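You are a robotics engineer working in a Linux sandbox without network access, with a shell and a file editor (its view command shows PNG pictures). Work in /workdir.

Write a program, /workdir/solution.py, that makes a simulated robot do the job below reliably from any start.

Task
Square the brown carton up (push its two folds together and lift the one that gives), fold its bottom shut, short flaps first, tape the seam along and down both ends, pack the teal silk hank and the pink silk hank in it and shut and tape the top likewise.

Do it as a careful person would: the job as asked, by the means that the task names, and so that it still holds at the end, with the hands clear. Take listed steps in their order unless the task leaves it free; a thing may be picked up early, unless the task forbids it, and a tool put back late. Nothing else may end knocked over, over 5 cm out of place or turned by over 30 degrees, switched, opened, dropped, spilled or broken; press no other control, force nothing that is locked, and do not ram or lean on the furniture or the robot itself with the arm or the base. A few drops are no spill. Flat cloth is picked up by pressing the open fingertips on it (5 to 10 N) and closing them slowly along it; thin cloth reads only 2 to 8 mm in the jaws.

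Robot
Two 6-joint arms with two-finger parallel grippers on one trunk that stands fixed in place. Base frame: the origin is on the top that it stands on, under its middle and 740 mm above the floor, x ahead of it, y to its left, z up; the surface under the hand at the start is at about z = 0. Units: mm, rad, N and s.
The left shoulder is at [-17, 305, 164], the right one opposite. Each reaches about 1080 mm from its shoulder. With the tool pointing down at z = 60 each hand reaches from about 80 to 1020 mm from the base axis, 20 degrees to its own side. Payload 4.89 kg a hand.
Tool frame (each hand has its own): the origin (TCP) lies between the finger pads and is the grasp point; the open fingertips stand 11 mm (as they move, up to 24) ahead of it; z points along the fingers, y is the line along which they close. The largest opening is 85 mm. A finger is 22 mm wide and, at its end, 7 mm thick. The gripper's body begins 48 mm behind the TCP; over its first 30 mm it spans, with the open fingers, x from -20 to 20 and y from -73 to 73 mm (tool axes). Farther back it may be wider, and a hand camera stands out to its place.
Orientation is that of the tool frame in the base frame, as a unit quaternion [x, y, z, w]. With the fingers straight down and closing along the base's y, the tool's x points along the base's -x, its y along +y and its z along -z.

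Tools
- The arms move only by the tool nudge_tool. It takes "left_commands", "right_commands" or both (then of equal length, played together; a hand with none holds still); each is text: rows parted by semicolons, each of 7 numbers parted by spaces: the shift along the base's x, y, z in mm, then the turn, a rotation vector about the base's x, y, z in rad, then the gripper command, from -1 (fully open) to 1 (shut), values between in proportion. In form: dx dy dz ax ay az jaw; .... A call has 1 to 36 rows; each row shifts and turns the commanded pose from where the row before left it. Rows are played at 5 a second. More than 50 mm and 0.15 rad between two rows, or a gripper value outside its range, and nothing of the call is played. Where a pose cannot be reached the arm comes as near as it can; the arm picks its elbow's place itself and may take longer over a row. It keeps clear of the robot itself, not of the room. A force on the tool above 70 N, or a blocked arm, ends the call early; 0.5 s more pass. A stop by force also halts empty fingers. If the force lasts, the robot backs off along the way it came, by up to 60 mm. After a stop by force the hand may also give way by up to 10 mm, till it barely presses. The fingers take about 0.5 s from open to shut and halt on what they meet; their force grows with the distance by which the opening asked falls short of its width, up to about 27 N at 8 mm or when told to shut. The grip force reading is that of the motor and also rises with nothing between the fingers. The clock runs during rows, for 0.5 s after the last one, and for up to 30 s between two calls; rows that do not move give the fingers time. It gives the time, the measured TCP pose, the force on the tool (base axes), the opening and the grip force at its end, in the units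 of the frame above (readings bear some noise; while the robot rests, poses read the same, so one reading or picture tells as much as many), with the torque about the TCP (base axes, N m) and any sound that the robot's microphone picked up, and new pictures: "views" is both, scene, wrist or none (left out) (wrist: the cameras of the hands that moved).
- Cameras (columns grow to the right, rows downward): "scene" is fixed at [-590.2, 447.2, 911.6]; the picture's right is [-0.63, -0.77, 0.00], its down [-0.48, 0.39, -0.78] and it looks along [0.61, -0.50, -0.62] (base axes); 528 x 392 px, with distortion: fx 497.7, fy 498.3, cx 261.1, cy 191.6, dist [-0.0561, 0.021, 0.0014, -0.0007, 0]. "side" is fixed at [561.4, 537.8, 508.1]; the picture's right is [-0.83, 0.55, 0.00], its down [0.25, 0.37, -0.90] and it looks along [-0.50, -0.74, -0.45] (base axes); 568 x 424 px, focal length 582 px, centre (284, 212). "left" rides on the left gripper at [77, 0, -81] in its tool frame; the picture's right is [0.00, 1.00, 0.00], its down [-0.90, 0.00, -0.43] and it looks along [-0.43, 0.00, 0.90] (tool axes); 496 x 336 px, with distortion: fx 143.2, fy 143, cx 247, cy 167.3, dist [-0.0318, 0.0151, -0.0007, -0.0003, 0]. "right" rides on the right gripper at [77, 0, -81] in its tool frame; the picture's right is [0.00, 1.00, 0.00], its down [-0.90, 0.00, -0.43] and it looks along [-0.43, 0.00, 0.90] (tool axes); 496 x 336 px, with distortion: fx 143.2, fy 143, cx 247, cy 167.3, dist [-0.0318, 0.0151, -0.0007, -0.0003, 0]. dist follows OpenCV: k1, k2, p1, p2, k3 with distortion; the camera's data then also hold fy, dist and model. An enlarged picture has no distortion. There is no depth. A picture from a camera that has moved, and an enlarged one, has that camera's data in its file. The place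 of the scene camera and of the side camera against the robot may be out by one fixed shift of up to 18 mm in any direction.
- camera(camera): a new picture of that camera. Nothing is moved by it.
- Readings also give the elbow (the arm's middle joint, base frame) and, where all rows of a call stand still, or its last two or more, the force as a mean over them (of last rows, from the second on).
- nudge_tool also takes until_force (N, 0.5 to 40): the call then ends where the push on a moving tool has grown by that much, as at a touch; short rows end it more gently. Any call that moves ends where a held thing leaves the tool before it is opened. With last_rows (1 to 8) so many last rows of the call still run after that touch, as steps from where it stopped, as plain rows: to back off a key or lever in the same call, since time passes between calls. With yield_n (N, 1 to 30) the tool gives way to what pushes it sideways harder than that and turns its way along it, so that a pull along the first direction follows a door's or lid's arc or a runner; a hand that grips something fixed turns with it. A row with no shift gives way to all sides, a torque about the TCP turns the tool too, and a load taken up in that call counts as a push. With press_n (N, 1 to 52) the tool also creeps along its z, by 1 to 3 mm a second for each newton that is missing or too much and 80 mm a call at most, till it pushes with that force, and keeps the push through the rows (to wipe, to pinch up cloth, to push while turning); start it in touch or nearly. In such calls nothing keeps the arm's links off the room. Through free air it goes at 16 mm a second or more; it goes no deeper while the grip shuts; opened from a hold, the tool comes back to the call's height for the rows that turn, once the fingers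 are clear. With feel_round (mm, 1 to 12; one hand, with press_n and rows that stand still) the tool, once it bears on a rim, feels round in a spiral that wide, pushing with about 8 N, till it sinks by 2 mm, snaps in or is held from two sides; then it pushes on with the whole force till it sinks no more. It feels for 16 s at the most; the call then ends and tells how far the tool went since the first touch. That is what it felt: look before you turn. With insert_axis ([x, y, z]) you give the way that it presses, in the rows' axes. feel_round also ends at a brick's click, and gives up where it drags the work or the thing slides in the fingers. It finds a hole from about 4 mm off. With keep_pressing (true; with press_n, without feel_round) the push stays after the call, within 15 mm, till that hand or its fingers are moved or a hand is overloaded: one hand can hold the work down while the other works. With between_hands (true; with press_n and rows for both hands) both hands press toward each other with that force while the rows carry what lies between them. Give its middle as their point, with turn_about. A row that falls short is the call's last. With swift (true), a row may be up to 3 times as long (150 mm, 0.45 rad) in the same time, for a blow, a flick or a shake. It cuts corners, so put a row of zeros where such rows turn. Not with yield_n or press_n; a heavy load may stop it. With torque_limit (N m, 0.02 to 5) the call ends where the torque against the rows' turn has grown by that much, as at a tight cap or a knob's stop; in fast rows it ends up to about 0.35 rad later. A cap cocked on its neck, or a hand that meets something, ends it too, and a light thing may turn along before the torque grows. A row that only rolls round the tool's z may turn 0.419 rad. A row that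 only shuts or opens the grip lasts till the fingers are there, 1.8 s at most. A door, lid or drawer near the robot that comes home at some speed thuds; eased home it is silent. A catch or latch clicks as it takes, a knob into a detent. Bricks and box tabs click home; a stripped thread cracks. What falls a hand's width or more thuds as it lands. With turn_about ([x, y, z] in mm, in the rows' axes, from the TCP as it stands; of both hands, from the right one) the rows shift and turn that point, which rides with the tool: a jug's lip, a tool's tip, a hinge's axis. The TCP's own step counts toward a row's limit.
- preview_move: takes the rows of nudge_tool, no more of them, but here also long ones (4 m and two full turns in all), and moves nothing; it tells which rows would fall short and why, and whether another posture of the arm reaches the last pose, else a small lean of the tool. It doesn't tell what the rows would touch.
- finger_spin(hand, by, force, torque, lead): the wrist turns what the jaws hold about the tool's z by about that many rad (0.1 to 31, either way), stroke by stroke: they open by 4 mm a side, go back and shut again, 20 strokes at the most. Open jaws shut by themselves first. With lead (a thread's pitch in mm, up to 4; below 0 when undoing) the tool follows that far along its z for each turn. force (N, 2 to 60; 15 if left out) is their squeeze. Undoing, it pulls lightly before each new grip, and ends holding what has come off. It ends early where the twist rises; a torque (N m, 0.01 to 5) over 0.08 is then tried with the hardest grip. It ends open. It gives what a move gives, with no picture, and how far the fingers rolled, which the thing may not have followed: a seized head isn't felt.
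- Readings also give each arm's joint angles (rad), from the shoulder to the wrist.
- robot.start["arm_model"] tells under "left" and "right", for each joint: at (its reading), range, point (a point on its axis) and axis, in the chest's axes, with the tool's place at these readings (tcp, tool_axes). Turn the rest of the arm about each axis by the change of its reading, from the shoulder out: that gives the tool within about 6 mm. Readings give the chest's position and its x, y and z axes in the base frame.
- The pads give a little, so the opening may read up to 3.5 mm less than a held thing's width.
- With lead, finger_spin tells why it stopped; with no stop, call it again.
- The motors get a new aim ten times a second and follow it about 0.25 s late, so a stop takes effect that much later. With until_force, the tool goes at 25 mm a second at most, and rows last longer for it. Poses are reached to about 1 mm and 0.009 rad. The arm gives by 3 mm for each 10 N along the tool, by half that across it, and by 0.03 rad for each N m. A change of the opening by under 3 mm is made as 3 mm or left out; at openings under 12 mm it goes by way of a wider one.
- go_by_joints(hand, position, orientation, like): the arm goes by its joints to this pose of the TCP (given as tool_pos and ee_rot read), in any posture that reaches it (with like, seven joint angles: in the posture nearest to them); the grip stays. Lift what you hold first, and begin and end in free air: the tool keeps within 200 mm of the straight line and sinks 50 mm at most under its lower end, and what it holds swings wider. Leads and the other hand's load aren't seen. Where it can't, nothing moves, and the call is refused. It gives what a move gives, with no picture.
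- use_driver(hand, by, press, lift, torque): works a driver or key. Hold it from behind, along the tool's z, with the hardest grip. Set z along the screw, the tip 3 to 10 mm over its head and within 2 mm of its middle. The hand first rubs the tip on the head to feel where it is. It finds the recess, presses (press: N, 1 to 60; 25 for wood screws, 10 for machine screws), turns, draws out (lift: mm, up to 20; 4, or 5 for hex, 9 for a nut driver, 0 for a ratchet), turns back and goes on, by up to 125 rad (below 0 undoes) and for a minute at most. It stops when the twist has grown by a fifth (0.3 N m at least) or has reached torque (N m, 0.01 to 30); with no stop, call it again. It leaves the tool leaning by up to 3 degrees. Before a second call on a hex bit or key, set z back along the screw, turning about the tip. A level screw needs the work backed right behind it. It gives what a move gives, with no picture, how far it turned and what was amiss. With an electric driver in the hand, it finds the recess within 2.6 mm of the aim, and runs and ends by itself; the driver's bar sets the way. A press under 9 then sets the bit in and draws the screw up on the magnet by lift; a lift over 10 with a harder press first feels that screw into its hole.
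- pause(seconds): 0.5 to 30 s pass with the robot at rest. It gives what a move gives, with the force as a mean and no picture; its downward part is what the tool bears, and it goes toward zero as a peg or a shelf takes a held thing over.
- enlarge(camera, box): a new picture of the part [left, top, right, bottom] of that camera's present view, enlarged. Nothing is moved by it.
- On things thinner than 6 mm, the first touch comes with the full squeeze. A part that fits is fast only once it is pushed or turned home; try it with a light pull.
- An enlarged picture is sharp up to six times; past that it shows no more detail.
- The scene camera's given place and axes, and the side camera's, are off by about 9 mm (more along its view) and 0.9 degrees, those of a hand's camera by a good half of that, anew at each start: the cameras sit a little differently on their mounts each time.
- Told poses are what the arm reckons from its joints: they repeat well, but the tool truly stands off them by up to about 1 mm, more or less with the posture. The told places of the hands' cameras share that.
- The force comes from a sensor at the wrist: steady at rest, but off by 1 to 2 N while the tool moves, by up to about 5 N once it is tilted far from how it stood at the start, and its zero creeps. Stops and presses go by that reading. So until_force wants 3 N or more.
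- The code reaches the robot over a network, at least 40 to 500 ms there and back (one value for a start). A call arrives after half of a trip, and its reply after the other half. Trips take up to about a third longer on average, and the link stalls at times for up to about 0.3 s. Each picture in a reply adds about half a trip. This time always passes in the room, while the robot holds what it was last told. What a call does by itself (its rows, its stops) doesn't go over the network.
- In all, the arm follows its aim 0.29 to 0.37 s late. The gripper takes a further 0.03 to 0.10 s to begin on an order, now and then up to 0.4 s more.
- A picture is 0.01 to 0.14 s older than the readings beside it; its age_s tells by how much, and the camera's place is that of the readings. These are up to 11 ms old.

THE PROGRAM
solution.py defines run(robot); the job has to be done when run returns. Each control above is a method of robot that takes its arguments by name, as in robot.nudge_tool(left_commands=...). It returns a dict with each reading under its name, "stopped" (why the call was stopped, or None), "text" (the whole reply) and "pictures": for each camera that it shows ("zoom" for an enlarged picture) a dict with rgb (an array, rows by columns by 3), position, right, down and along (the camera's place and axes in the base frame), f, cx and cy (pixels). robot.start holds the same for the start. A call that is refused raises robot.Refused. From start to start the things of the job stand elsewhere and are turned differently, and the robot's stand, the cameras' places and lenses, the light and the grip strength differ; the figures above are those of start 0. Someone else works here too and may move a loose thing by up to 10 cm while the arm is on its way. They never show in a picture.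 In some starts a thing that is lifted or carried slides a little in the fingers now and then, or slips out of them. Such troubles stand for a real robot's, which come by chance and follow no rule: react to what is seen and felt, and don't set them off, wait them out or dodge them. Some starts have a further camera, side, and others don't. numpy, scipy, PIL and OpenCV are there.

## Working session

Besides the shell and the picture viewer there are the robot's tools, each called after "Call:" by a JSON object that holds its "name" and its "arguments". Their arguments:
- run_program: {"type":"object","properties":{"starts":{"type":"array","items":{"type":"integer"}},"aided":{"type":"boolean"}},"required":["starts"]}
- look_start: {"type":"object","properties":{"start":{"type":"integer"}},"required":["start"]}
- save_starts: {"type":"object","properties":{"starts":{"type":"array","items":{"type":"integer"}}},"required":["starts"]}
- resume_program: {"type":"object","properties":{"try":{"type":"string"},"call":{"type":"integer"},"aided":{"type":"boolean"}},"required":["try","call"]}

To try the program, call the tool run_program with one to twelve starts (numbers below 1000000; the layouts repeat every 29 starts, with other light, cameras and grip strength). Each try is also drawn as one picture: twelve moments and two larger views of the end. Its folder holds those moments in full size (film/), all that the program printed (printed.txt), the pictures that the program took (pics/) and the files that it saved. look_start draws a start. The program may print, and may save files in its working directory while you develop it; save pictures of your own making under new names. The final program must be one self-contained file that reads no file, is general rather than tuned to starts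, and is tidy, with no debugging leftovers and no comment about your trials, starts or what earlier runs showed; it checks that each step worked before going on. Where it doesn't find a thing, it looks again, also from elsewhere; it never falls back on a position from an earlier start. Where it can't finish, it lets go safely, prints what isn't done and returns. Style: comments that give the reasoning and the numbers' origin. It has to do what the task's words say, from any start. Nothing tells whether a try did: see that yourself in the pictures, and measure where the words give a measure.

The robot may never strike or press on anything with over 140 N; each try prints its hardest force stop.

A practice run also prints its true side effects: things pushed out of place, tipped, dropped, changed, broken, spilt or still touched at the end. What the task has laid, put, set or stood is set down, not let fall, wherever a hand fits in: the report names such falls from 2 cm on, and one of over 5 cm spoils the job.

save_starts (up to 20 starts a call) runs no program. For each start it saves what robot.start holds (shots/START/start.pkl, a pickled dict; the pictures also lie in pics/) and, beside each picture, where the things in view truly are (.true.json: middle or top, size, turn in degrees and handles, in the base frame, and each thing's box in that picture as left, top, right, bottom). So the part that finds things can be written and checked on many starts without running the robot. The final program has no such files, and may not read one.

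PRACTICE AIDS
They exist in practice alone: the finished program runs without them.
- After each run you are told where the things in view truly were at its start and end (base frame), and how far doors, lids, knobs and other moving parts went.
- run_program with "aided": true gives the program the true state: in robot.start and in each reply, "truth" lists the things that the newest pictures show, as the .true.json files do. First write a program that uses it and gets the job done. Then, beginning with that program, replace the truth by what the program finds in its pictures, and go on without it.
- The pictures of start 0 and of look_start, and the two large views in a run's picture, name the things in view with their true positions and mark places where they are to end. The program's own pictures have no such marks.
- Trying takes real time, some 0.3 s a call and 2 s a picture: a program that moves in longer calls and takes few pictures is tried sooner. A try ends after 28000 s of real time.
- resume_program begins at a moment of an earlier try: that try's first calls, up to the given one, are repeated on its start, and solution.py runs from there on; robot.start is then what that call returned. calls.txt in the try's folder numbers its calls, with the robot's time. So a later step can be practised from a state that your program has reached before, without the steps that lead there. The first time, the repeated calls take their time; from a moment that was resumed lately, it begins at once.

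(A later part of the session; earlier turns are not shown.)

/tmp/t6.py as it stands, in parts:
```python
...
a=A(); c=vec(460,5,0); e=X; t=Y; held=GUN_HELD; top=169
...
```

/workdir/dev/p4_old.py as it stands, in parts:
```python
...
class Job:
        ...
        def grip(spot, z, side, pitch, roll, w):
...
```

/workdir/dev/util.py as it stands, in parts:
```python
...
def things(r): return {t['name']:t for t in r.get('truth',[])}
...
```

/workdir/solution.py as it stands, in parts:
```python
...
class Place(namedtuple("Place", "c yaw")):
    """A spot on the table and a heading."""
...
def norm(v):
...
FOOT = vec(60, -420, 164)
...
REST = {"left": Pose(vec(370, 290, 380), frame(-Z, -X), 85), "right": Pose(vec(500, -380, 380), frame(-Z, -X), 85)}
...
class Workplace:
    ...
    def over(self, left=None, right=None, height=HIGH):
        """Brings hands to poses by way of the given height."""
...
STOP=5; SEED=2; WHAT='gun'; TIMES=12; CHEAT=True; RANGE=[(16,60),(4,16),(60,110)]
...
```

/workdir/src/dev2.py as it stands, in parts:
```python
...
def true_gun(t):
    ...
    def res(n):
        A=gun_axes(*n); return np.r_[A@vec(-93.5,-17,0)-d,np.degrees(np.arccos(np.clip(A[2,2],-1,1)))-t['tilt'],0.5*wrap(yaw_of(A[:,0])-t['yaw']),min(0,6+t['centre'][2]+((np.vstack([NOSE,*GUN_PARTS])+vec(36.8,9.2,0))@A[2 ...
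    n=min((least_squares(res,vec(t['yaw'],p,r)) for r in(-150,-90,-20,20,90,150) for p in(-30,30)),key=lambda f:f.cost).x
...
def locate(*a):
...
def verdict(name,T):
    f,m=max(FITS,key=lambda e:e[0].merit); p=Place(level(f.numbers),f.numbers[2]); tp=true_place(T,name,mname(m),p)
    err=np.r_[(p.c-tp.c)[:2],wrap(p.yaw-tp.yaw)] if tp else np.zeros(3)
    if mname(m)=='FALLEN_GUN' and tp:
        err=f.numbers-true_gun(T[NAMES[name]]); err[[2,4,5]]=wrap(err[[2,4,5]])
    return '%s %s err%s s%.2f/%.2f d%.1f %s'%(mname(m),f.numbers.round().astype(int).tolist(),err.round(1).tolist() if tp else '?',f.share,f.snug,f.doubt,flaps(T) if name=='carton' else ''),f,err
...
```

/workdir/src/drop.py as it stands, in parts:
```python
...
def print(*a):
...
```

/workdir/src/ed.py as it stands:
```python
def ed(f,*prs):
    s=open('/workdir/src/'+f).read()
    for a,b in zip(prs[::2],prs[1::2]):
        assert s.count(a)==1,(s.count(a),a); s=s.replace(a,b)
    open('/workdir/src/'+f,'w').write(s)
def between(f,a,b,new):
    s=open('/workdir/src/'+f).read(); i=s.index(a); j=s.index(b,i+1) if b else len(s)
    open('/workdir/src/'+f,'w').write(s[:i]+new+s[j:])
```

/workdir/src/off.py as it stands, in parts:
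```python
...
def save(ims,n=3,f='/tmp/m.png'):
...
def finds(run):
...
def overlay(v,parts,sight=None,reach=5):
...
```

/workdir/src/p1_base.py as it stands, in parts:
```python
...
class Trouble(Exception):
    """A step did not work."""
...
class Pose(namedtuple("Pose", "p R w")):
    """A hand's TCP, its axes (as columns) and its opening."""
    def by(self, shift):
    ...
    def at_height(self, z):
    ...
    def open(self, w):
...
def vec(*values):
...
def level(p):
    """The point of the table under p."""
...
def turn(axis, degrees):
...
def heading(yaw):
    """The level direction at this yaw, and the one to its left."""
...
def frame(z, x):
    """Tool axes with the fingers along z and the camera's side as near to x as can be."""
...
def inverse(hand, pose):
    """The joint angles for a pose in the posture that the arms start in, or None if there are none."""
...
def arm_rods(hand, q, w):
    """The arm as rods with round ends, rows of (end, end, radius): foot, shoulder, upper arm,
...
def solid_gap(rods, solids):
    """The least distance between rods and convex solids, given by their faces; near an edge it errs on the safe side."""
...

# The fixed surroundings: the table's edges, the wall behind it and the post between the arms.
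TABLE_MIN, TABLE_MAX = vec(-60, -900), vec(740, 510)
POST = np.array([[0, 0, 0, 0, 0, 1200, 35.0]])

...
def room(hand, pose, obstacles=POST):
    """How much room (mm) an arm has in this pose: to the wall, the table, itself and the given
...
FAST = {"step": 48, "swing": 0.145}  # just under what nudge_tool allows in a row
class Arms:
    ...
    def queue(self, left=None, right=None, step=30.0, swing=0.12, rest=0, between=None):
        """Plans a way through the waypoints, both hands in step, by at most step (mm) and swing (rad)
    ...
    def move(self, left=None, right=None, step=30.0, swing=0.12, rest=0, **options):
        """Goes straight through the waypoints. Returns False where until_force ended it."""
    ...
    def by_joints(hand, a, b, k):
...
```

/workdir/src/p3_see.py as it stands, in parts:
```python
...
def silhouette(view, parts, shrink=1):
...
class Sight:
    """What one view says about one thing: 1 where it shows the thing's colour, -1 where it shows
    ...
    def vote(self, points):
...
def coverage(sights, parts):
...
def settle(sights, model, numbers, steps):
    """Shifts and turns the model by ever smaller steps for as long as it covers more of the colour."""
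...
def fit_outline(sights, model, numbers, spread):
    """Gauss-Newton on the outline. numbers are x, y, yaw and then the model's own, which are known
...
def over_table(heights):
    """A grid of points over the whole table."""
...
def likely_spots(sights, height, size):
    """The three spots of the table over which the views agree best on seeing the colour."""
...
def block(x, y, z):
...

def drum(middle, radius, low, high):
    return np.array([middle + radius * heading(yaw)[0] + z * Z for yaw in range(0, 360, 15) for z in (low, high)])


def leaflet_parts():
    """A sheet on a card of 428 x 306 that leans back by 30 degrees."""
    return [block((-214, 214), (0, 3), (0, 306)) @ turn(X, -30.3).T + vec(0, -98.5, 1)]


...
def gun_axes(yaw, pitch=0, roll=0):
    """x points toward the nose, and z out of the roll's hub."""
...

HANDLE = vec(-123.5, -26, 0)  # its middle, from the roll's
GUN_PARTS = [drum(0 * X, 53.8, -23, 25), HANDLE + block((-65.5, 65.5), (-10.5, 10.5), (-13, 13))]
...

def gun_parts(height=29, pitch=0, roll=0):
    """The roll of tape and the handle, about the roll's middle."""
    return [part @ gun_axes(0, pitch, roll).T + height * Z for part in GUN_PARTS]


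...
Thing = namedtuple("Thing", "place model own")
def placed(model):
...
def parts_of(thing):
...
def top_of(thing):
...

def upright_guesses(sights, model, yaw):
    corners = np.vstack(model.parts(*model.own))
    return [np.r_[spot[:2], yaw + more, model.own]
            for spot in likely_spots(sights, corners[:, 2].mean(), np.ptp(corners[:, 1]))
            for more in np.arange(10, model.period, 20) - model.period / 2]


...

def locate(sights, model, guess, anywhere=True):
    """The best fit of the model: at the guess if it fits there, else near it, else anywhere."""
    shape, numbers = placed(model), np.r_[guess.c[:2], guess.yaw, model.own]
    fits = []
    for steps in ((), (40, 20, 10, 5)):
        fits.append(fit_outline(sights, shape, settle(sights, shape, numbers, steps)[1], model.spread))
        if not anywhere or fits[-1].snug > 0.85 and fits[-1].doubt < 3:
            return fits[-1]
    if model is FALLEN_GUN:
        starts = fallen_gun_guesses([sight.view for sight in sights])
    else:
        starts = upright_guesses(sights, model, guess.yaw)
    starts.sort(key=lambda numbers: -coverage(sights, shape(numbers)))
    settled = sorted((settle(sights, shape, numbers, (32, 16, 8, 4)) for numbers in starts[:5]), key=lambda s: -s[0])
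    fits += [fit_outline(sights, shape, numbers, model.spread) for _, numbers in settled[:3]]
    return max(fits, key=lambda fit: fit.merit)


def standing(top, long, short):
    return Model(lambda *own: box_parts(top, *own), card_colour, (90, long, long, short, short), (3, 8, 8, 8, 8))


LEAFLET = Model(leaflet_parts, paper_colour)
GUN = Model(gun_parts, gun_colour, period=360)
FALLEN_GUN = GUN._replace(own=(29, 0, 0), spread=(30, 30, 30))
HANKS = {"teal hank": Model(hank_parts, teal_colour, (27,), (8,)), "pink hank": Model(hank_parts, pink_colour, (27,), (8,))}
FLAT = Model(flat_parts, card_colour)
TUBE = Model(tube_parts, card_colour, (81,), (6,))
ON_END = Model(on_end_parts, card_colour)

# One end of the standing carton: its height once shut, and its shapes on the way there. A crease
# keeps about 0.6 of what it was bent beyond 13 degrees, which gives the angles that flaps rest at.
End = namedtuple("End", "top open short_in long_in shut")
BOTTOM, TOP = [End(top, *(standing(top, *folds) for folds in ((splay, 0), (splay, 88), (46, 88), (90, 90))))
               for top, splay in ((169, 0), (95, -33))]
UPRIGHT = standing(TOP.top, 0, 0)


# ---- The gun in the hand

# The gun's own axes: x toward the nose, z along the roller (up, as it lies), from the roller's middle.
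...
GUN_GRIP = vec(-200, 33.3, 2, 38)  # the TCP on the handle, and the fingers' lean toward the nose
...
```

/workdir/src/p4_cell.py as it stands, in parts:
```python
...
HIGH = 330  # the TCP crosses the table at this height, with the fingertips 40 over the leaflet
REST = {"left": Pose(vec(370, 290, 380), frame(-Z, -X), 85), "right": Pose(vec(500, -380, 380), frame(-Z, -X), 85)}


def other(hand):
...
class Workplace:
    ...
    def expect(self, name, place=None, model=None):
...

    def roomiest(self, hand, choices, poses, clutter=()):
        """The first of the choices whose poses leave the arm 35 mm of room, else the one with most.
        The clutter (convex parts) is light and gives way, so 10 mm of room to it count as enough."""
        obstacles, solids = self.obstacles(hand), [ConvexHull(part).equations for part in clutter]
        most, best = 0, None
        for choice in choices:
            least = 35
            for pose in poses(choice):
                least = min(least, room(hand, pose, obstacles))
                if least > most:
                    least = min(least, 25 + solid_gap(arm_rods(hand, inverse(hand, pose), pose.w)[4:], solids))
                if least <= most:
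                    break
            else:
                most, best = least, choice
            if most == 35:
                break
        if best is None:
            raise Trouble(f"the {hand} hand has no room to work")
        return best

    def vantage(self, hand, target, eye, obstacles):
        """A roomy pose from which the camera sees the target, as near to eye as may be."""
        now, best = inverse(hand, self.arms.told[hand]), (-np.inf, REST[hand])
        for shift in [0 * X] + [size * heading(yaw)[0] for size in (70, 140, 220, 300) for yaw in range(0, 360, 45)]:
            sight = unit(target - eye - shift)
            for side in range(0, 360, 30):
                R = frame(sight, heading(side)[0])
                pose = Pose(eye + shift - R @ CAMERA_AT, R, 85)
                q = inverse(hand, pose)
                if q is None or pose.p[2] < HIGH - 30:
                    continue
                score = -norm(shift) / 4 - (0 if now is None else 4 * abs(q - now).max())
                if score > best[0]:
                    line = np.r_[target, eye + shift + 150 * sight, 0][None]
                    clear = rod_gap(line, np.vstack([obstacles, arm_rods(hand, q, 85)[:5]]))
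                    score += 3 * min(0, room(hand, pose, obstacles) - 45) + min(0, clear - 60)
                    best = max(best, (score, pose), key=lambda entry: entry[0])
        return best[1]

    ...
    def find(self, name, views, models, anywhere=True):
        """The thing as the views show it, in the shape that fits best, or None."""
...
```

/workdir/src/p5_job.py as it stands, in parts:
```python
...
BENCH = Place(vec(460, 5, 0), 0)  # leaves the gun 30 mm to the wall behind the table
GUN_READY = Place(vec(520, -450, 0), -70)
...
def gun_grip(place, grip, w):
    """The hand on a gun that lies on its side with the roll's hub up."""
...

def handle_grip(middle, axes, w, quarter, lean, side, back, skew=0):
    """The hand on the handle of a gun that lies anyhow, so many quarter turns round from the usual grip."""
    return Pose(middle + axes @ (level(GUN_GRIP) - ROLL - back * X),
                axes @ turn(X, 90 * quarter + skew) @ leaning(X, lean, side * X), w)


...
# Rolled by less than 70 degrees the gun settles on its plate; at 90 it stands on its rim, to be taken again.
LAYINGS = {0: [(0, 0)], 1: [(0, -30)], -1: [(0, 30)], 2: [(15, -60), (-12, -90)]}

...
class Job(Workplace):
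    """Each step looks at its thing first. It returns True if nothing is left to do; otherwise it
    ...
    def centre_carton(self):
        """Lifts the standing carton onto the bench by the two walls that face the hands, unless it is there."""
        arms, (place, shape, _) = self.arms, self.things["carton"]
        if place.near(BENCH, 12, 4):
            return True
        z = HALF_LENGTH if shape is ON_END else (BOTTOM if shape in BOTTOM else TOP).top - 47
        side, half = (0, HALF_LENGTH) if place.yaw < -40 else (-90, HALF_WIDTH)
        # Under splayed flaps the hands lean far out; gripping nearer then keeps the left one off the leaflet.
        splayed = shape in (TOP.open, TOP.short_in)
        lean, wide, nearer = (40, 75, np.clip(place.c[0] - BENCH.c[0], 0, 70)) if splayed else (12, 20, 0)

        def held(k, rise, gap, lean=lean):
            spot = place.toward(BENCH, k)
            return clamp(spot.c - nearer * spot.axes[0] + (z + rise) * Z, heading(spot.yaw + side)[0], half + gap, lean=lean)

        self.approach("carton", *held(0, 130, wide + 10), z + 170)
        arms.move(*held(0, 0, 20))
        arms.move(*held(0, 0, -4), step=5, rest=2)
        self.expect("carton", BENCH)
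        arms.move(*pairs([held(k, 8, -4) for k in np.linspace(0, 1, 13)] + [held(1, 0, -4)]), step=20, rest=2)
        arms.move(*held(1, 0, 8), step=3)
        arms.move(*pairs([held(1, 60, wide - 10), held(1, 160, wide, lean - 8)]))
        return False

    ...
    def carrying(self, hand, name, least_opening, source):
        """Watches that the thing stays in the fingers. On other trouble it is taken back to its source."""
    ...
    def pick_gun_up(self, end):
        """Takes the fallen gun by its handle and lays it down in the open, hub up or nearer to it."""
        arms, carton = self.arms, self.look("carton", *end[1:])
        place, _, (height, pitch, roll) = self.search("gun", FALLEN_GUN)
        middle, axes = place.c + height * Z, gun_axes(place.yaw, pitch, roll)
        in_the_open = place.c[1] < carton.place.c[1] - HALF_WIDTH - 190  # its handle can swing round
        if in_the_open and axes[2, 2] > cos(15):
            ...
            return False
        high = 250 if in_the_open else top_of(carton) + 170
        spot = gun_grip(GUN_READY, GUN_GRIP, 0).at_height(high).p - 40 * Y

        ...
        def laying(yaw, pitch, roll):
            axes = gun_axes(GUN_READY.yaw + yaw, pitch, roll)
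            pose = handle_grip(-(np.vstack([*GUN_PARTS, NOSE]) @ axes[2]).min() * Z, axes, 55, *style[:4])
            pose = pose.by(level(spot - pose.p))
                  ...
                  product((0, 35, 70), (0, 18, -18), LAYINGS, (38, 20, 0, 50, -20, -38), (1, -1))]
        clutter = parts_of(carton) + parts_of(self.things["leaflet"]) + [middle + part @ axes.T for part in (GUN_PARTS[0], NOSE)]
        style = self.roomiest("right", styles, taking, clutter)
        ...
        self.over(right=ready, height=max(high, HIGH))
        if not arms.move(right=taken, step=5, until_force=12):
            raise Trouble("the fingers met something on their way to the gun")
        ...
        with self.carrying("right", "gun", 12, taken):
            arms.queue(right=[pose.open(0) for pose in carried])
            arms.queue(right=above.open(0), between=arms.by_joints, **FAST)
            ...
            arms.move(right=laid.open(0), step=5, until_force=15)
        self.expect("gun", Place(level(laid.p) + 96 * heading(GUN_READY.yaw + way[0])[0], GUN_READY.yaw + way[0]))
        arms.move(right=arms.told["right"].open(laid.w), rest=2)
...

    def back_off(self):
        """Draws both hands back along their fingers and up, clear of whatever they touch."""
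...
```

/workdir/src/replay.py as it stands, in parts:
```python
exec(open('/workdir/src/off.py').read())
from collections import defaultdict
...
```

View /tmp/m.png

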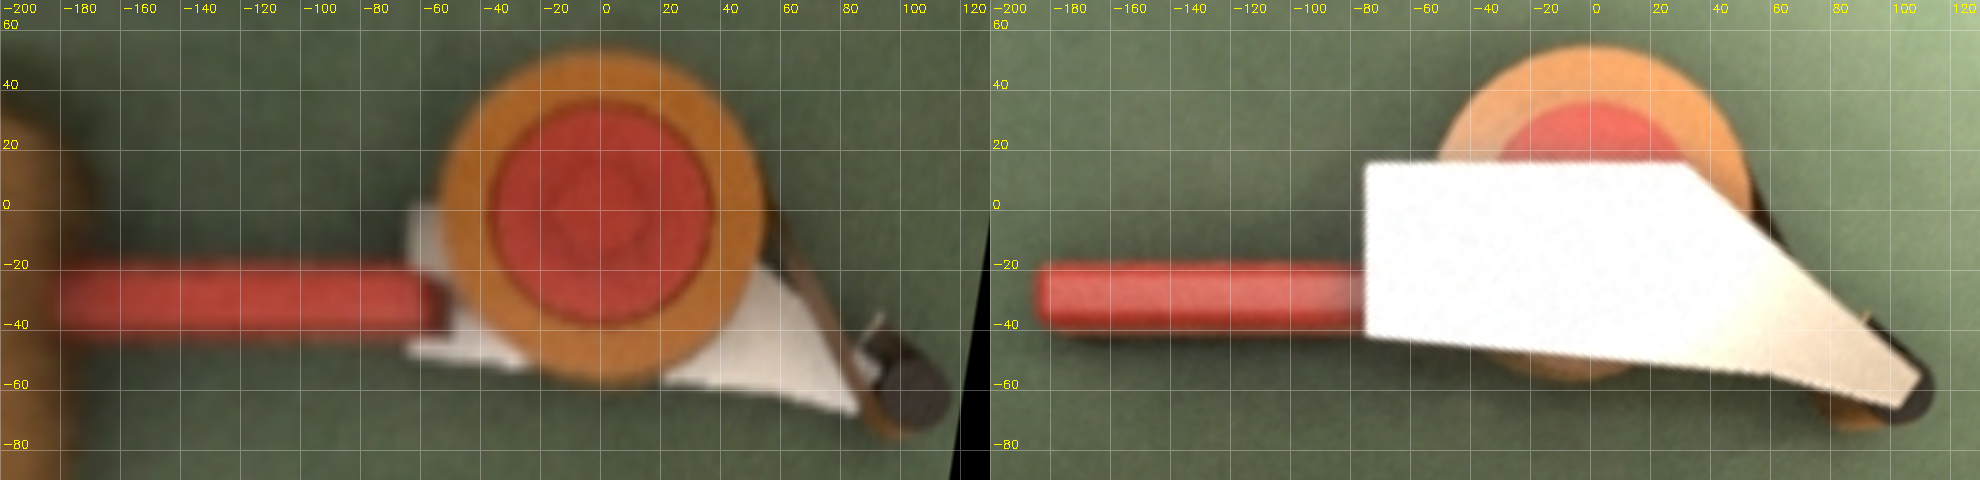

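```bash
cd /workdir/src; cat > /tmp/e.py <<'E'
from ed import *
between('p3_see.py','HANDLE = vec(','def gun_parts(','''def prism(corners, low, high):
    return np.array([(x, y, z) for x, y in corners for z in (low, high)], float)


# From the roll's middle. The steel plate mirrors whatever is round it, so it is no part of the outline.
HANDLE = vec(-123.5, -26, 0)
GUN_PARTS = [drum(53.8, -23, 25),
             HANDLE + np.vstack([block((-65.5, 65.5), (-y, y), (-z, z)) for y, z in ((11, 11), (5, 17))])]
HUBS = [drum(36, 25, 25), drum(36, -23, -23)]
PLATE = prism(((-75, 16), (32, 16), (110, -55), (103, -66), (-75, -42)), -29, -27)
NOSE = prism(((48, 25), (93, -66), (104, -72), (116, -59)), -23, 25)  # the tape on its way to the roller


''')
between('p3_see.py','def drum(','def leaflet_parts','''def drum(radius, low, high):
    return prism([radius * heading(yaw)[0][:2] for yaw in range(0, 360, 15)], low, high)


''')
s=open('p3_see.py').read(); p='''def prism(corners, low, high):
    return np.array([(x, y, z) for x, y in corners for z in (low, high)], float)


'''
s=s.replace(p,'').replace('def drum(',p+'def drum('); open('p3_see.py','w').write(s)
between('p3_see.py','def upright_guesses','def standing','''def locate(sights, model, guess, anywhere=True):
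    """The best fit of the model: at the guess if it fits there, else near it, else anywhere."""
    shape, numbers = placed(model), np.r_[guess.c[:2], guess.yaw, model.own]
    if model is FALLEN_GUN:
        return fit_outline(sights, shape, fallen_gun(sights), model.spread)
    fits = []
    for steps in ((), (40, 20, 10, 5)):
        fits.append(fit_outline(sights, shape, settle(sights, shape, numbers, steps)[1], model.spread))
        if not anywhere or fits[-1].snug > 0.85 and fits[-1].doubt < 3:
            return fits[-1]
    corners = np.vstack(model.parts(*model.own))
    starts = [np.r_[spot[:2], guess.yaw + yaw, model.own]
              for spot in likely_spots(sights, corners[:, 2].mean(), np.ptp(corners[:, 1]))
              for yaw in np.arange(10, model.period, 20) - model.period / 2]
    starts.sort(key=lambda numbers: -coverage(sights, shape(numbers)))
    settled = sorted((settle(sights, shape, numbers, (32, 16, 8, 4)) for numbers in starts[:5]), key=lambda s: -s[0])
    fits += [fit_outline(sights, shape, numbers, model.spread) for _, numbers in settled[:2]]
    return max(fits, key=lambda fit: fit.merit)


def fallen_gun(sights):
    """A fallen gun may lie any way up, and its outline alone does not tell its two sides apart.
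    So lines that are red in most views are tried as its handle, with the roll all round either
    end, and the gun is painted into the views and moved until the colours agree best."""
    reds = [Sight(sight.view, handle_colour) for sight in sights]
    layers = [(sight.view, red.coarse, np.minimum(sight.coarse, -red.coarse), np.minimum(-sight.coarse, 0))
              for sight, red in zip(sights, reds)]

    def likeness(middle, axes):
        parts = roll, handle, hub, back_hub, plate, nose = [middle + (part - HANDLE) @ axes.T
                                                            for part in (*GUN_PARTS, *HUBS, PLATE, NOSE)]
        total = 100 * min(0, np.vstack(parts)[:, 2].min() + 6)  # nothing lies under the table
        for view, red, orange, steel in layers:
            coats = [(handle, red), (nose, np.maximum(orange, -0.3)), (roll, orange)]
            from_hub = (view.eye - middle) @ axes[:, 2] > 0
            painted = np.zeros_like(red)
            for part, colour in [(plate, steel), *coats, (hub, red)] if from_hub else [*coats, (back_hub, red), (plate, steel)]:
                cv2.copyTo(colour, silhouette(view, [part], 2), painted)
            total += painted.sum() * (900 / view.focal[0]) ** 2 / len(layers)  # about mm^2
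        return total

    def refined(pose):
        best = likeness(*pose)
        for step in (20, 10, 5, 2.5):
            moved = True
            while moved:
                moved = False
                for axis, pivot in product((X, Y, Z, -X, -Y, -Z), (None, 0 * X, -HANDLE)):
                    middle, axes = pose
                    turned = axes if pivot is None else axes @ turn(axis, step if axis[0] else step / 2)
                    trial = middle + (step * axis if pivot is None else (axes - turned) @ pivot), turned
                    score = likeness(*trial)
                    if score > best:
                        best, pose, moved = score, trial, True
        return best, pose

    def votes(points):
        return sum(np.maximum(red.vote(points), 0) for red in reds)

    points = over_table(np.arange(12, 300, 12.0)).reshape(-1, 3)
    points = points[np.argsort(-votes(points))[:500]]
    poses, yaws = [], range(0, 360, 8)
    for pitch in range(0, 81, 10):
        lines = np.array([np.outer(range(-48, 49, 12), gun_axes(yaw, pitch)[:, 0]) for yaw in yaws])
        spot, way = divmod(votes(points[:, None, None] + lines).sum(2).argmax(), len(yaws))
        poses += [(points[spot], gun_axes(yaws[way], pitch + end, roll)) for end in (0, 180) for roll in range(0, 360, 30)]
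    poses.sort(key=lambda pose: -likeness(*pose))
    middle, axes = max(map(refined, poses[:8]), key=lambda entry: entry[0])[1]
    (x, y, height), (yaw, pitch, roll) = middle - axes @ HANDLE, Rotation.from_matrix(axes).as_euler("ZYX", degrees=True)
    return vec(x, y, yaw, height, pitch, roll)


''')
ed('p3_see.py','spread=(30, 30, 30)','spread=(5, 3, 5)')
ed('p5_job.py','[*GUN_PARTS, NOSE]','[*GUN_PARTS, PLATE, NOSE]','(GUN_PARTS[0], NOSE)','(GUN_PARTS[0], PLATE, NOSE)',
'''        # Under splayed flaps the hands lean far out; gripping nearer then keeps the left one off the leaflet.
        splayed = shape in (TOP.open, TOP.short_in)
        lean, wide, nearer = (40, 75, np.clip(place.c[0] - BENCH.c[0], 0, 70)) if splayed else (12, 20, 0)
''','''        lean, wide = (40, 75) if shape in (TOP.open, TOP.short_in) else (12, 20)  # to get under splayed flaps
        nearer = np.clip(place.c[0] - BENCH.c[0], 0, 70) * (z < 100)  # a low hand would touch the leaflet's foot
''')
ed('dev2.py','[NOSE,*GUN_PARTS]','[NOSE,PLATE,*GUN_PARTS]')
ed('p1_base.py','''the wall behind it and the post between the arms.''','''the wall behind it, the post between the arms and the window sill.''',
'POST = np.array([[0, 0, 0, 0, 0, 1200, 35.0]])','POST = np.array([[0, 0, 0, 0, 0, 1200, 35.0], [715, -520, 25, 715, -900, 25, 32]])')
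E
PYTHONPATH=. python3 /tmp/e.py; sed -i 's/\bPOST\b/FIXTURES/g' p?_*.py dev.py
cat > fg.py <<'E'
exec(open('/workdir/src/off.py').read())
for d,name,calls,ms,anywhere,get in finds(sys.argv[1]):
    if name=='gun' and (ms==['FALLEN_GUN'] and not(d[:3]=='064' and calls[-1]>400) or d=='061_start2' and calls[-1] in(312,330)):
        j,vs,models,T=get(); FITS.clear(); t=time.time(); r=j.find(name,vs,[FALLEN_GUN],anywhere); text,f,err=verdict(name,T); print(d[:3],calls[-1],text[10:],'%.0fs'%(time.time()-t),flush=True)
E
export OMP_NUM_THREADS=1; python3 fg.py '06[13]_start2' > /tmp/o1 & python3 fg.py '064*'; wait; cat /tmp/o1
```

```text
064 192  [625, 8, -132, 55, 48, -94] err[-3.3, -2.3, 0.7, 1.5, -0.5, -3.7] s0.84/0.77 d1.0  3s
064 200  [627, 8, -132, 54, 49, -90] err[-0.9, -1.8, 0.6, 0.4, 0.1, -0.4] s0.89/0.80 d0.5  3s
064 220  [225, -470, -109, 31, 1, 7] err[0.6, -0.8, 1.2, 1.8, 0.9, 7.4] s0.97/0.92 d1.0  3s
064 228  [226, -469, -109, 30, 0, 1] err[1.5, -0.1, 1.2, 1.5, -0.0, 1.3] s0.90/0.79 d0.3  2s
064 283  [550, -265, -84, 28, 2, 0] err[-3.1, 0.0, -0.5, -0.9, 1.9, -0.1] s0.92/0.84 d0.8  2s
064 291  [551, -266, -84, 31, 0, -6] err[-2.5, -1.7, -0.1, 2.4, 0.5, -5.9] s0.86/0.76 d0.4  2s
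064 312  [535, -525, -69, 30, 0, -2] err[1.8, -1.3, 1.1, 1.5, 0.3, -1.6] s0.90/0.81 d0.9  3s
064 320  [533, -524, -69, 32, 0, -1] err[0.1, -1.1, 0.5, 2.6, 0.1, -1.3] s0.90/0.78 d0.4  3s
064 363  [623, -6, 179, 55, 47, -88] err[-4.5, -0.8, -0.3, 1.7, -1.2, 1.5] s0.89/0.79 d0.9  3s
064 371  [623, -7, 179, 55, 47, -89] err[-4.4, -1.0, -0.4, 1.2, -1.1, 1.5] s0.88/0.72 d0.5  3s
064 392  [465, -472, -92, 35, -4, 178] err[-3.2, -1.6, -0.9, 5.4, -0.1, -2.9] s0.69/0.64 d1.1  2s
064 400  [465, -471, -92, 35, -4, 178] err[-3.0, -0.9, -0.8, 5.8, -0.4, -3.2] s0.67/0.62 d0.4  3s
061 312  [630, -113, -79, 52, -21, -89] err[-0.5, 0.5, -0.3, -1.0, -0.2, 0.9] s0.84/0.65 d0.3  3s
061 330  [215, 226, 88, 38, -8, -161] err? s0.28/0.17 d2.7  7s
063 194  [636, -398, -69, 25, 1, -3] err[-1.6, -3.2, -0.8, -3.8, 1.2, -2.6] s0.93/0.93 d1.7  2s
063 202  [635, -396, -68, 30, 1, -5] err[-1.8, -1.5, 0.2, 0.9, 0.7, -4.8] s0.89/0.78 d0.4  2s
063 250  [465, -3, 1, 117, -2, -99] err[216.5, 9.2, 165.6, 59.2, -39.2, 2.2] s0.54/0.38 d1.7  2s
063 258  [249, -13, -165, 57, 38, -101] err[0.5, -0.4, -0.3, -0.3, 0.7, -0.2] s0.72/0.65 d0.4  3s
063 280  [535, -401, 6, 28, 1, -3] err[-2.1, 2.1, 1.5, -1.3, 1.2, -3.4] s0.91/0.83 d0.9  3s
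063 288  [535, -402, 5, 32, -1, -4] err[-2.5, 1.4, 1.2, 2.7, -0.6, -4.1] s0.87/0.78 d0.4  3s
```

```bash
cd /workdir/src; cat > /tmp/a.py <<'E'
exec(open('/workdir/src/off.py').read())
ims=[]
for d,name,calls,ms,anywhere,get in finds('063_start2'):
    if calls[-1]==250:
        j,vs,models,T=get(); tr=true_gun(T['red tape gun'])
        for v in vs:
            s=Sight(v,gun_colour); ims+=[overlay(v,placed(GUN)(tr),s)[30:270,90:400],np.dstack([s.score,Sight(v,handle_colour).score,s.score]).__mul__(127).__add__(127).astype(np.uint8)[30:270,90:400]]
save(ims,4)
spot=gun_grip(GUN_READY, GUN_GRIP, 0).at_height(250).p - 40 * Y
for lean in (50,38,20,0):
  for side in (1,-1):
    for tilt in ((15,-60),(25,-60),(-12,-90),(0,-90)):
        out=[]
        for yaw in range(-180,180,30):
            axes = gun_axes(GUN_READY.yaw + yaw, *tilt)
            pose = handle_grip(-(np.vstack([*GUN_PARTS,PLATE, NOSE]) @ axes[2]).min() * Z, axes, 55, 2,lean,side,0); pose = pose.by(level(spot - pose.p))
            out.append(int(min(room('right',p) for p in [pose, pose.by(-70 * pose.R[:, 2] + 10 * Z), pose.at_height(250)])))
        print(lean,side,tilt,int(pose.p[2]),out)
E
python3 /tmp/a.py | sed 's/-1000/./g'
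```

```text
50 1 (15, -60) 104 [-28, -89, -62, 10, 26, ., ., ., ., 26, 26, 26]
50 1 (25, -60) 119 [-28, -90, -64, 27, 27, ., ., ., ., 27, 47, 47]
50 1 (-12, -90) 59 [-69, -90, -53, -23, -23, ., ., ., -23, -23, -23, -23]
50 1 (0, -90) 79 [-48, -92, -48, 37, 20, ., -82, ., -24, 37, 37, 35]
50 -1 (15, -60) 104 [-28, -89, -62, 1, -18, ., ., ., ., 29, 35, 35]
50 -1 (25, -60) 119 [-28, -90, -64, 8, -1, ., ., ., ., 27, 69, 73]
50 -1 (-12, -90) 59 [-69, -90, -53, -23, -23, ., ., ., -23, -23, -23, -23]
50 -1 (0, -90) 79 [-48, -92, -48, 37, 20, ., -82, ., -24, 37, 37, 35]
38 1 (15, -60) 104 [-62, -93, -49, 1, 1, ., -112, ., 1, 1, 1, 0]
38 1 (25, -60) 119 [-56, -90, -43, 35, 15, ., ., ., -12, 35, 35, 28]
38 1 (-12, -90) 59 [-75, -82, -25, -14, ., ., ., ., -14, -14, -14, -42]
38 1 (0, -90) 79 [-76, -85, -13, 32, ., ., ., ., 2, 37, 37, 0]
38 -1 (15, -60) 104 [-62, -93, -49, -13, -43, ., -112, ., 1, 1, 1, 0]
38 -1 (25, -60) 119 [-56, -90, -43, -6, -28, ., ., ., -12, 46, 53, 28]
38 -1 (-12, -90) 59 [-75, -82, -25, -14, ., ., ., ., -14, -14, -14, -42]
38 -1 (0, -90) 79 [-76, -85, -13, 32, ., ., ., ., 2, 37, 37, 0]
20 1 (15, -60) 104 [-92, -81, -46, -46, -58, -139, ., -67, -46, -46, -46, -57]
20 1 (25, -60) 119 [-88, -83, -20, -4, -32, ., ., ., -4, -4, -4, -53]
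20 1 (-12, -90) 59 [-92, -46, 0, 0, ., ., ., -20, 0, 0, 0, -48]
20 1 (0, -90) 79 [-92, -48, 37, 20, ., -82, ., -24, 37, 37, 35, -48]
20 -1 (15, -60) 104 [-92, -81, -46, -46, -58, -139, ., ., -46, -46, -46, -57]
20 -1 (25, -60) 119 [-88, -83, -20, -34, -60, ., ., ., -4, -4, -4, -53]
20 -1 (-12, -90) 59 [-92, -46, 0, 0, ., ., ., -20, 0, 0, 0, -48]
20 -1 (0, -90) 79 [-92, -48, 37, 20, ., -82, ., -24, 37, 37, 35, -48]
0 1 (15, -60) 104 [-90, -85, -85, ., -147, -183, -130, -85, -85, -85, -85, -85]
0 1 (25, -60) 119 [-94, -61, -61, ., -111, -159, ., -61, -61, -61, -61, -68]
0 1 (-12, -90) 59 [-72, 10, 17, ., ., ., ., 17, 17, 17, -27, -87]
0 1 (0, -90) 79 [-72, 10, 28, ., ., ., ., 19, 37, 37, -15, -87]
0 -1 (15, -60) 104 [-90, -85, -85, -85, -147, -183, -130, -85, -85, -85, -85, -85]
0 -1 (25, -60) 119 [-94, -61, -61, -61, -111, -159, ., -61, -61, -61, -61, -68]
0 -1 (-12, -90) 59 [-72, 10, 17, ., ., ., ., 17, 17, 17, -27, -87]
0 -1 (0, -90) 79 [-72, 10, 28, ., ., ., ., 19, 37, 37, -15, -87]
```

View /tmp/m.png

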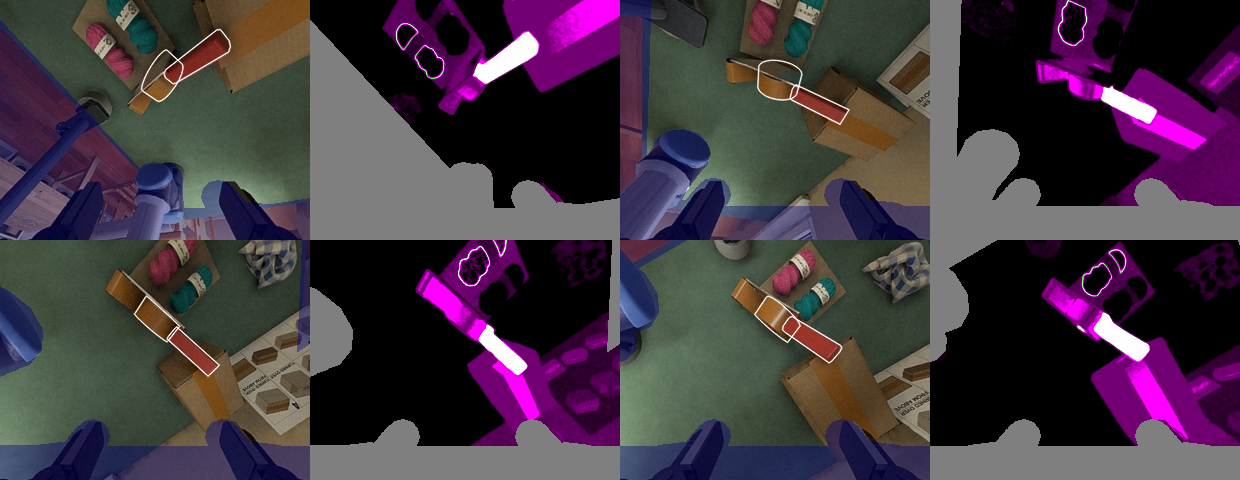

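```bash
cd /workdir/src; sed -n 1632p ../runs/064_start2/solution.py; cat > /tmp/e.py <<'E'
from ed import *
ed('p3_see.py','''        total = 100 * min(0, np.vstack(parts)[:, 2].min() + 6)  # nothing lies under the table
''','''        corners = np.vstack(parts)  # none of them can lie under the table or in the carton
        total = 100 * min(0, corners[:, 2].min() + 6, (corners @ walls[:, :3].T + walls[:, 3]).max(1).min() + 6)
''','''    def likeness(''','''    walls = ConvexHull(parts_of(sights[0].carton)[0]).equations

    def likeness(''','''zip(sights, reds)]

    walls''','''zip(sights, reds)]
    walls''')
ed('p5_job.py','2: [(15, -60), (-12, -90)]','2: [(15, -60), (25, -60), (0, -90)]')
E
PYTHONPATH=. python3 /tmp/e.py; cat > plan.py <<'E'
import time
def _seal(s,end):
    rng=np.random.default_rng(end.top); n=0; s.things['carton']=Thing(BENCH,end.long_in,end.long_in.own); ok=0
    sol=[ConvexHull(p).equations for p in parts_of(s.things['carton'])+[block((522,720),(111,539),(0,60))]]
    while n<40:
        h,p,r=[(29,0,0),(29,-4,180),(54,-21,-90),(54,48,-90)][n%4]; x,y,yaw=rng.uniform(170,700),rng.uniform(-600,260),rng.uniform(-180,180)
        t=Thing(Place(vec(x,y,0),yaw),FALLEN_GUN,(h,p,r)); P=vec(x,y,h)+np.vstack([*GUN_PARTS,NOSE,PLATE])@gun_axes(yaw,p,r).T
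        if P[:,0].max()>740 or min((P@f[:,:3].T+f[:,3]).max(1).min() for f in sol)<0 or np.linalg.norm((P-FOOT)[:,:2],axis=1).min()<70: continue
        n+=1; s.things['gun']=t; s.search=lambda *a:t; s.over(**REST); t0=time.time(); OUT.clear()
        try: s.pick_gun_up(end); ok+=1
        except Trouble as e: OUT.append('FAIL %s %s'%(e,[f.line[:20] for f in _tb.extract_tb(e.__traceback__)][1]))
        if any('FAIL' in o or '!!' in o for o in OUT): _pr(vec(x,y,yaw,p,r).round(),'%.0fs'%(time.time()-t0),' '.join(OUT).replace("'",'').replace('  ',''))
    _pr('ok',ok); return True
OUT=[]; _pr=print
def print(*a):
    OUT.append(' '.join(map(str,a)))
    if a[0]=='EXC': _pr(*a)
Job.seal=_seal; STOP=5
E
cp plan.py e.py; ./mk; OMP_NUM_THREADS=1 timeout 500 python3 dry.py 2 | cut -c1-200
```

```text
        way = self.roomiest("right", ways, lambda way: laying(*way), parts_of(carton))
[ 285. -292.  -96.   48.  -90.] 0s  style (2, 50, -1, 0, 0) (100, 15, -60) !! [wrapped, _seal, pick_gun_up] {rightik: (-1, array([ 398. , -348.1,250. ]))} FAIL the right hand cannot reach [ 376. -328.
[ 672. -571.   94.   -4.  180.] 0s  style (1, 38, 1, 0, 18) (80, 0, -30) !! [wrapped, _seal, pick_gun_up] {righttable: (3, array([ 654., -668., 22.])), rightpost: (7, array([ 654., -668., 22.]))} !! [
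[ 598. -138.   20.   48.  -90.] 0s  style (2, 38, 1, 0, 0) (100, 25, -60) !! [wrapped, _seal, pick_gun_up] {rightik: (-1, array([ 500.3, -306.7,391.2]))} FAIL the right hand cannot reach [ 510. -281.3
[211.  38.  26.  48. -90.] 0s  style (2, 38, 1, 0, -18) (100, 25, -60) !! [wrapped, _seal, pick_gun_up] {rightik: (-1, array([ 300.7, -171.7,391.2]))} FAIL the right hand cannot reach [ 284. -148.391.
[407. 195. -95.   0.   0.] 0s FAIL the right hand has no room to work style = self.roomies
[203. 107.  25.  -4. 180.] 1s  style (2, -20, 1, 35, 18) (20, 0, -90) !! [wrapped, _seal, pick_gun_up] {rightik: (-1, array([ 222.4, -109.4,391.2]))} FAIL the right hand cannot reach [185. -63. 391.] 
ok 35
```

```bash
cd /workdir/src; cat > /tmp/e.py <<'E'
from ed import *
between('p5_job.py','        high = 250 if in_the_open','        if not arms.move(right=taken','''        spot = gun_grip(GUN_READY, GUN_GRIP, 0).p - 40 * Y
        heights = (250,) if in_the_open else (top_of(carton) + 170, top_of(carton) + 90)

        def taking(high, *grip):
            pose = handle_grip(middle, axes, 50, *grip)
            return [pose, pose.by(-60 * pose.R[:, 2]), pose.by(-60 * pose.R[:, 2]).at_height(max(high, HIGH)), pose.at_height(high)]

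        def laying(yaw, pitch, roll):
            axes = gun_axes(yaw, pitch, roll)
            pose = handle_grip(-(np.vstack([*GUN_PARTS, PLATE, NOSE]) @ axes[2]).min() * Z, axes, 55, *grip[:4])
            pose = pose.by(level(spot - pose.p))
            return [pose, pose.by(-70 * pose.R[:, 2] + 10 * Z), pose.at_height(high)]

        def bringing(way):
            yield from laying(*way)
            hold = handle_grip(0 * X, np.eye(3), 0, *grip[:4])
            for k in np.linspace(0.1, 0.9, 9):
                pose = arms.by_joints("right", lifted, laying(*way)[2], k)
                overhang = (pose.p + pose.R @ hold.R.T @ (NOSE[-1] - hold.p))[0] - TABLE_MAX[0]
                yield pose if overhang < 0 else None

        self.over(left=REST["left"])
        styles = [(high, quarter, lean, side, back, skew) for high, quarter, back, skew, lean, side in
                  product(heights, LAYINGS, (0, 30, 60), (0, 18, -18), (38, 20, 0, 50, -20, -38), (1, -1))]
        clutter = parts_of(carton) + parts_of(self.things["leaflet"])
        high, *grip = self.roomiest("right", styles, lambda style: taking(*style),
                                    clutter + [middle + part @ axes.T for part in (GUN_PARTS[0], PLATE, NOSE)], 20)
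        taken, ready, _, lifted = taking(high, *grip)
        ways = [(GUN_READY.yaw + yaw, *tilt) for tilt in LAYINGS[grip[0]] for yaw in sorted(range(-180, 180, 20), key=abs)]
        way = self.roomiest("right", ways, bringing, clutter, 20)
        laid, clear, above = laying(*way)
        print('   style', high, grip, way)
        self.over(right=ready, height=max(high, HIGH))
''')
ed('p5_job.py','arms.queue(right=[pose.open(0) for pose in carried])','arms.queue(right=lifted.open(0))',
'heading(GUN_READY.yaw + way[0])[0], GUN_READY.yaw + way[0])','heading(way[0])[0], way[0])')
between('p4_cell.py','    def roomiest','    def vantage','''    def roomiest(self, hand, choices, poses, clutter=(), enough=35):
        """The first of the choices whose poses leave the arm enough room (mm), else the one with most.
        The clutter (convex parts) is light and gives way, so 8 mm of room to it count as enough."""
        obstacles, solids = self.obstacles(hand), [ConvexHull(part).equations for part in clutter]
        most, best = 0, None
        for choice in choices:
            least = enough
            for pose in poses(choice):
                least = min(least, room(hand, pose, obstacles) if pose else 0)
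                if least > most:
                    least = min(least, enough - 8 + solid_gap(arm_rods(hand, inverse(hand, pose), pose.w)[4:], solids))
                if least <= most:
                    break
            else:
                most, best = least, choice
            if most == enough:
                break
        if best is None:
            raise Trouble(f"the {hand} hand has no room to work")
        return best

''')
E
PYTHONPATH=. python3 /tmp/e.py; sed -i 's/while n<40/while n<120/; s/uniform(-600,260)/uniform(-450,300)/' plan.py;  cp plan.py e.py; ./mk; OMP_NUM_THREADS=1 timeout 500 python3 dry.py 2 | sed 's/\[wrapped, _seal, pick_gun_up\]//g; s/array//g; s/\.[0-9]\{5,\}//' | cut -c1-200
```

```text
[224. 233. -67.  -4. 180.] 0s FAIL the right hand has no room to work way = self.roomiest(
[248. 279. -23.  -4. 180.] 1s  style 311 [2, -20, 1, 0, 18] (10, 0, -90) !! [_seal, pick_gun_up, over] {arms: (-30, (k, k), 18)} !!  {rightpost: (4, ([170., 340.,22.]))} !!  {rightpost: (4, ([170., 34
[ 369. -165.  -28.   48.  -90.] 0s  style 391 [0, 50, -1, 30, 0] (-110, 0, 0) !!  {righttable: (4, ([ 463., -409., 29.]))} !!  {righttable: (4, ([ 463., -409., 29.]))} !!  {righttable: (10, ([ 465., -
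[219. 165. -84. -21. -90.] 1s  style 311 [1, -38, -1, 30, 0] (-250, 0, -30) !! [_seal, pick_gun_up, over] {arms: (-12, (cam, cam), 18)}
[ 672. -424.   94.   -4.  180.] 0s FAIL the right hand has no room to work high, *grip = self.r
[407. 243. -95.   0.   0.] 0s FAIL the right hand has no room to work high, *grip = self.r
[ 317.  122. -110.  -21.  -90.] 1s FAIL the right hand has no room to work high, *grip = self.r
[424. 205. 167.  48. -90.] 0s  style 391 [0, 50, -1, 30, 0] (-110, 0, 0) !!  {righttable: (4, ([ 463., -409., 29.]))} !!  {righttable: (4, ([ 463., -409., 29.]))} !!  {righttable: (10, ([ 465., -404.,
[429. 293. -38.   0.   0.] 1s FAIL the right hand has no room to work high, *grip = self.r
[ 327. -249.  -21.   48.  -90.] 0s  style 391 [0, 50, -1, 0, 0] (-110, 0, 0) !!  {righttable: (4, ([ 463., -409., 29.]))} !!  {righttable: (4, ([ 463., -409., 29.]))} !!  {righttable: (10, ([ 465., -4
[ 227.  234. -111.    0.    0.] 0s FAIL the right hand has no room to work way = self.roomiest(
[342. 297.  11.  -4. 180.] 1s  style 311 [2, 0, 1, 60, 18] (-210, 0, -90) !! [_seal, pick_gun_up, over] {arms: (7, (k, k), 20)}
[182. 286. -92.  -4. 180.] 0s FAIL the right hand has no room to work high, *grip = self.r
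[666.   1. 105. -21. -90.] 1s  style 391 [1, -38, -1, 0, -18] (-250, 0, -30) !!  {rightwall: (1, ([692., -94.,44.]))} !!  {rightwall: (6, ([692., -94.,44.]))} !!  {rightwall: (6, ([692., -94., 362.]))
[ 597. -286.  -44.   48.  -90.] 0s  style 250 [0, 50, -1, 0, 0] (-110, 0, 0) !!  {righttable: (4, ([ 463., -409., 29.]))} !!  {righttable: (4, ([ 463., -409., 29.]))} !!  {righttable: (10, ([ 465., -4
[ 211.  222. -109.  -21.  -90.] 0s FAIL the right hand has no room to work way = self.roomiest(
[ 253.  284. -134.   -4.  180.] 0s FAIL the right hand has no room to work high, *grip = self.r
[ 641. -186.  -96.   -4.  180.] 1s FAIL the right hand has no room to work way = self.roomiest(
ok 110
```

```bash
cd /workdir/src; cat > /tmp/e.py <<'E'
from ed import *
between('p5_job.py','        spot = gun_grip(GUN_READY, GUN_GRIP, 0).p - 40','    def back_off','''        self.over(left=ASIDE)
        high, grip, way = self.plan_pick_up(middle, axes, (250,) if in_the_open else top_of(carton) + vec(170, 90))
        print('   style', high, grip, way)
        taken, (laid, clear, above) = handle_grip(middle, axes, 50, *grip), laying(grip, high, *way)
        self.over(right=taken.by(-60 * taken.R[:, 2]), height=max(high, HIGH))
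        if not arms.move(right=taken, step=5, until_force=12):
            raise Trouble("the fingers met something on their way to the gun")
        arms.move(right=taken.open(0), rest=2)
        with self.carrying("right", "gun", 12, taken):
            arms.queue(right=taken.at_height(high).open(0))
            arms.queue(right=above.open(0), between=arms.by_joints, **FAST)
            arms.move(right=laid.open(0).by(30 * Z), step=20)
            arms.move(right=laid.open(0), step=5, until_force=15)
        self.expect("gun", Place(level(laid.p) + 110 * heading(way[0])[0], way[0]))
        arms.move(right=arms.told["right"].open(laid.w), rest=2)
        arms.move(right=clear, step=8)
        return False

    def plan_pick_up(self, middle, axes, heights):
        """A height to carry the gun at, a grip and a way to lay it down that all have room."""
        clutter = parts_of(self.things["carton"]) + parts_of(self.things["leaflet"])

        def way_for(high, grip):
            lifted, hold = handle_grip(middle, axes, 0, *grip).at_height(high), handle_grip(0 * X, np.eye(3), 0, *grip)

            def poses(way):
                yield from laying(grip, high, *way)
                for k in np.linspace(0.1, 0.9, 9):
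                    pose = self.arms.by_joints("right", lifted, laying(grip, high, *way)[2], k)
                    nose = pose.p + pose.R @ hold.R.T @ (NOSE[-1] - hold.p)
                    yield pose if nose[0] < TABLE_MAX[0] else None

            ways = [(GUN_READY.yaw + yaw, *tilt) for tilt in LAYINGS[grip[0]] for yaw in sorted(range(-180, 180, 20), key=abs)]
            with suppress(Trouble):
                return self.roomiest("right", ways, poses, clutter, 20)

        def taking(choice):
            high, pose = choice[0], handle_grip(middle, axes, 50, *choice[1])
            ready = pose.by(-60 * pose.R[:, 2])
            yield from (pose, ready, ready.at_height(max(high, HIGH)))
            yield way_for(*choice) and pose.at_height(high)

        grips = list(product(LAYINGS, (0, 30, 60), (0, 18, -18), (38, 20, 0, 48, -20, -38), (1, -1)))
        gun = [middle + part @ axes.T for part in (GUN_PARTS[0], PLATE, NOSE)]
        choice = self.roomiest("right", product(heights, grips), taking, clutter + gun, 20)
        return (*choice, way_for(*choice))

''')
ed('p5_job.py','quarter, lean, side, back, skew=0)','quarter, back, skew, lean, side)',
'''(0, -90)]}

''','''(0, -90)]}


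def laying(grip, high, yaw, pitch, roll):
    """The hand as the gun in this grip touches the table, drawn back from there, and high over it."""
    axes = gun_axes(yaw, pitch, roll)
    lowest = (np.vstack([*GUN_PARTS, PLATE, NOSE]) @ axes[2]).min()
    pose = handle_grip(-lowest * Z, axes, 55, *grip[:2], 0, *grip[3:])  # the pads have squared a skew grip up
    pose = pose.by(level(GUN_READY.c + vec(-57, 40, 0) - pose.p))
    return pose, pose.by(-70 * pose.R[:, 2] + 10 * Z), pose.at_height(high)

''')
ed('p4_cell.py','''frame(-Z, -X), 85)}
''','''frame(-Z, -X), 85)}
ASIDE = Pose(vec(400, 560, 460), frame(-Z, -X), 85)  # the left hand, when the right one needs the whole table
''')
E
PYTHONPATH=. python3 /tmp/e.py; sed -i "s/if any('FAIL' in o or '!!' in o/if any('FAIL' in o or '!!' in o and ': (-' in o/" plan.py; cp plan.py e.py; ./mk; OMP_NUM_THREADS=1 timeout 500 python3 dry.py 2 | sed 's/\[wrapped, _seal, pick_gun_up\]//g; s/array//g; s/\.[0-9]\{5,\}//' | cut -c1-200
(echo "STOP=5; SEED=3; WHAT='gun'; TIMES=14; CHEAT=False; RANGE=[(60,110),(28,70),(6,28)]"; cat drop.py) > e.py; ./mk 061_start2 164
```

```text
[224. 233. -67.  -4. 180.] 0s FAIL the right hand has no room to work high, grip, way = se
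[248. 279. -23.  -4. 180.] 0s FAIL the right hand has no room to work high, grip, way = se
[ 672. -424.   94.   -4.  180.] 0s FAIL the right hand has no room to work high, grip, way = se
[255. 283. -26.   0.   0.] 0s FAIL the right hand has no room to work high, grip, way = se
[182. 286. -92.  -4. 180.] 0s FAIL the right hand has no room to work high, grip, way = se
ok 115
```

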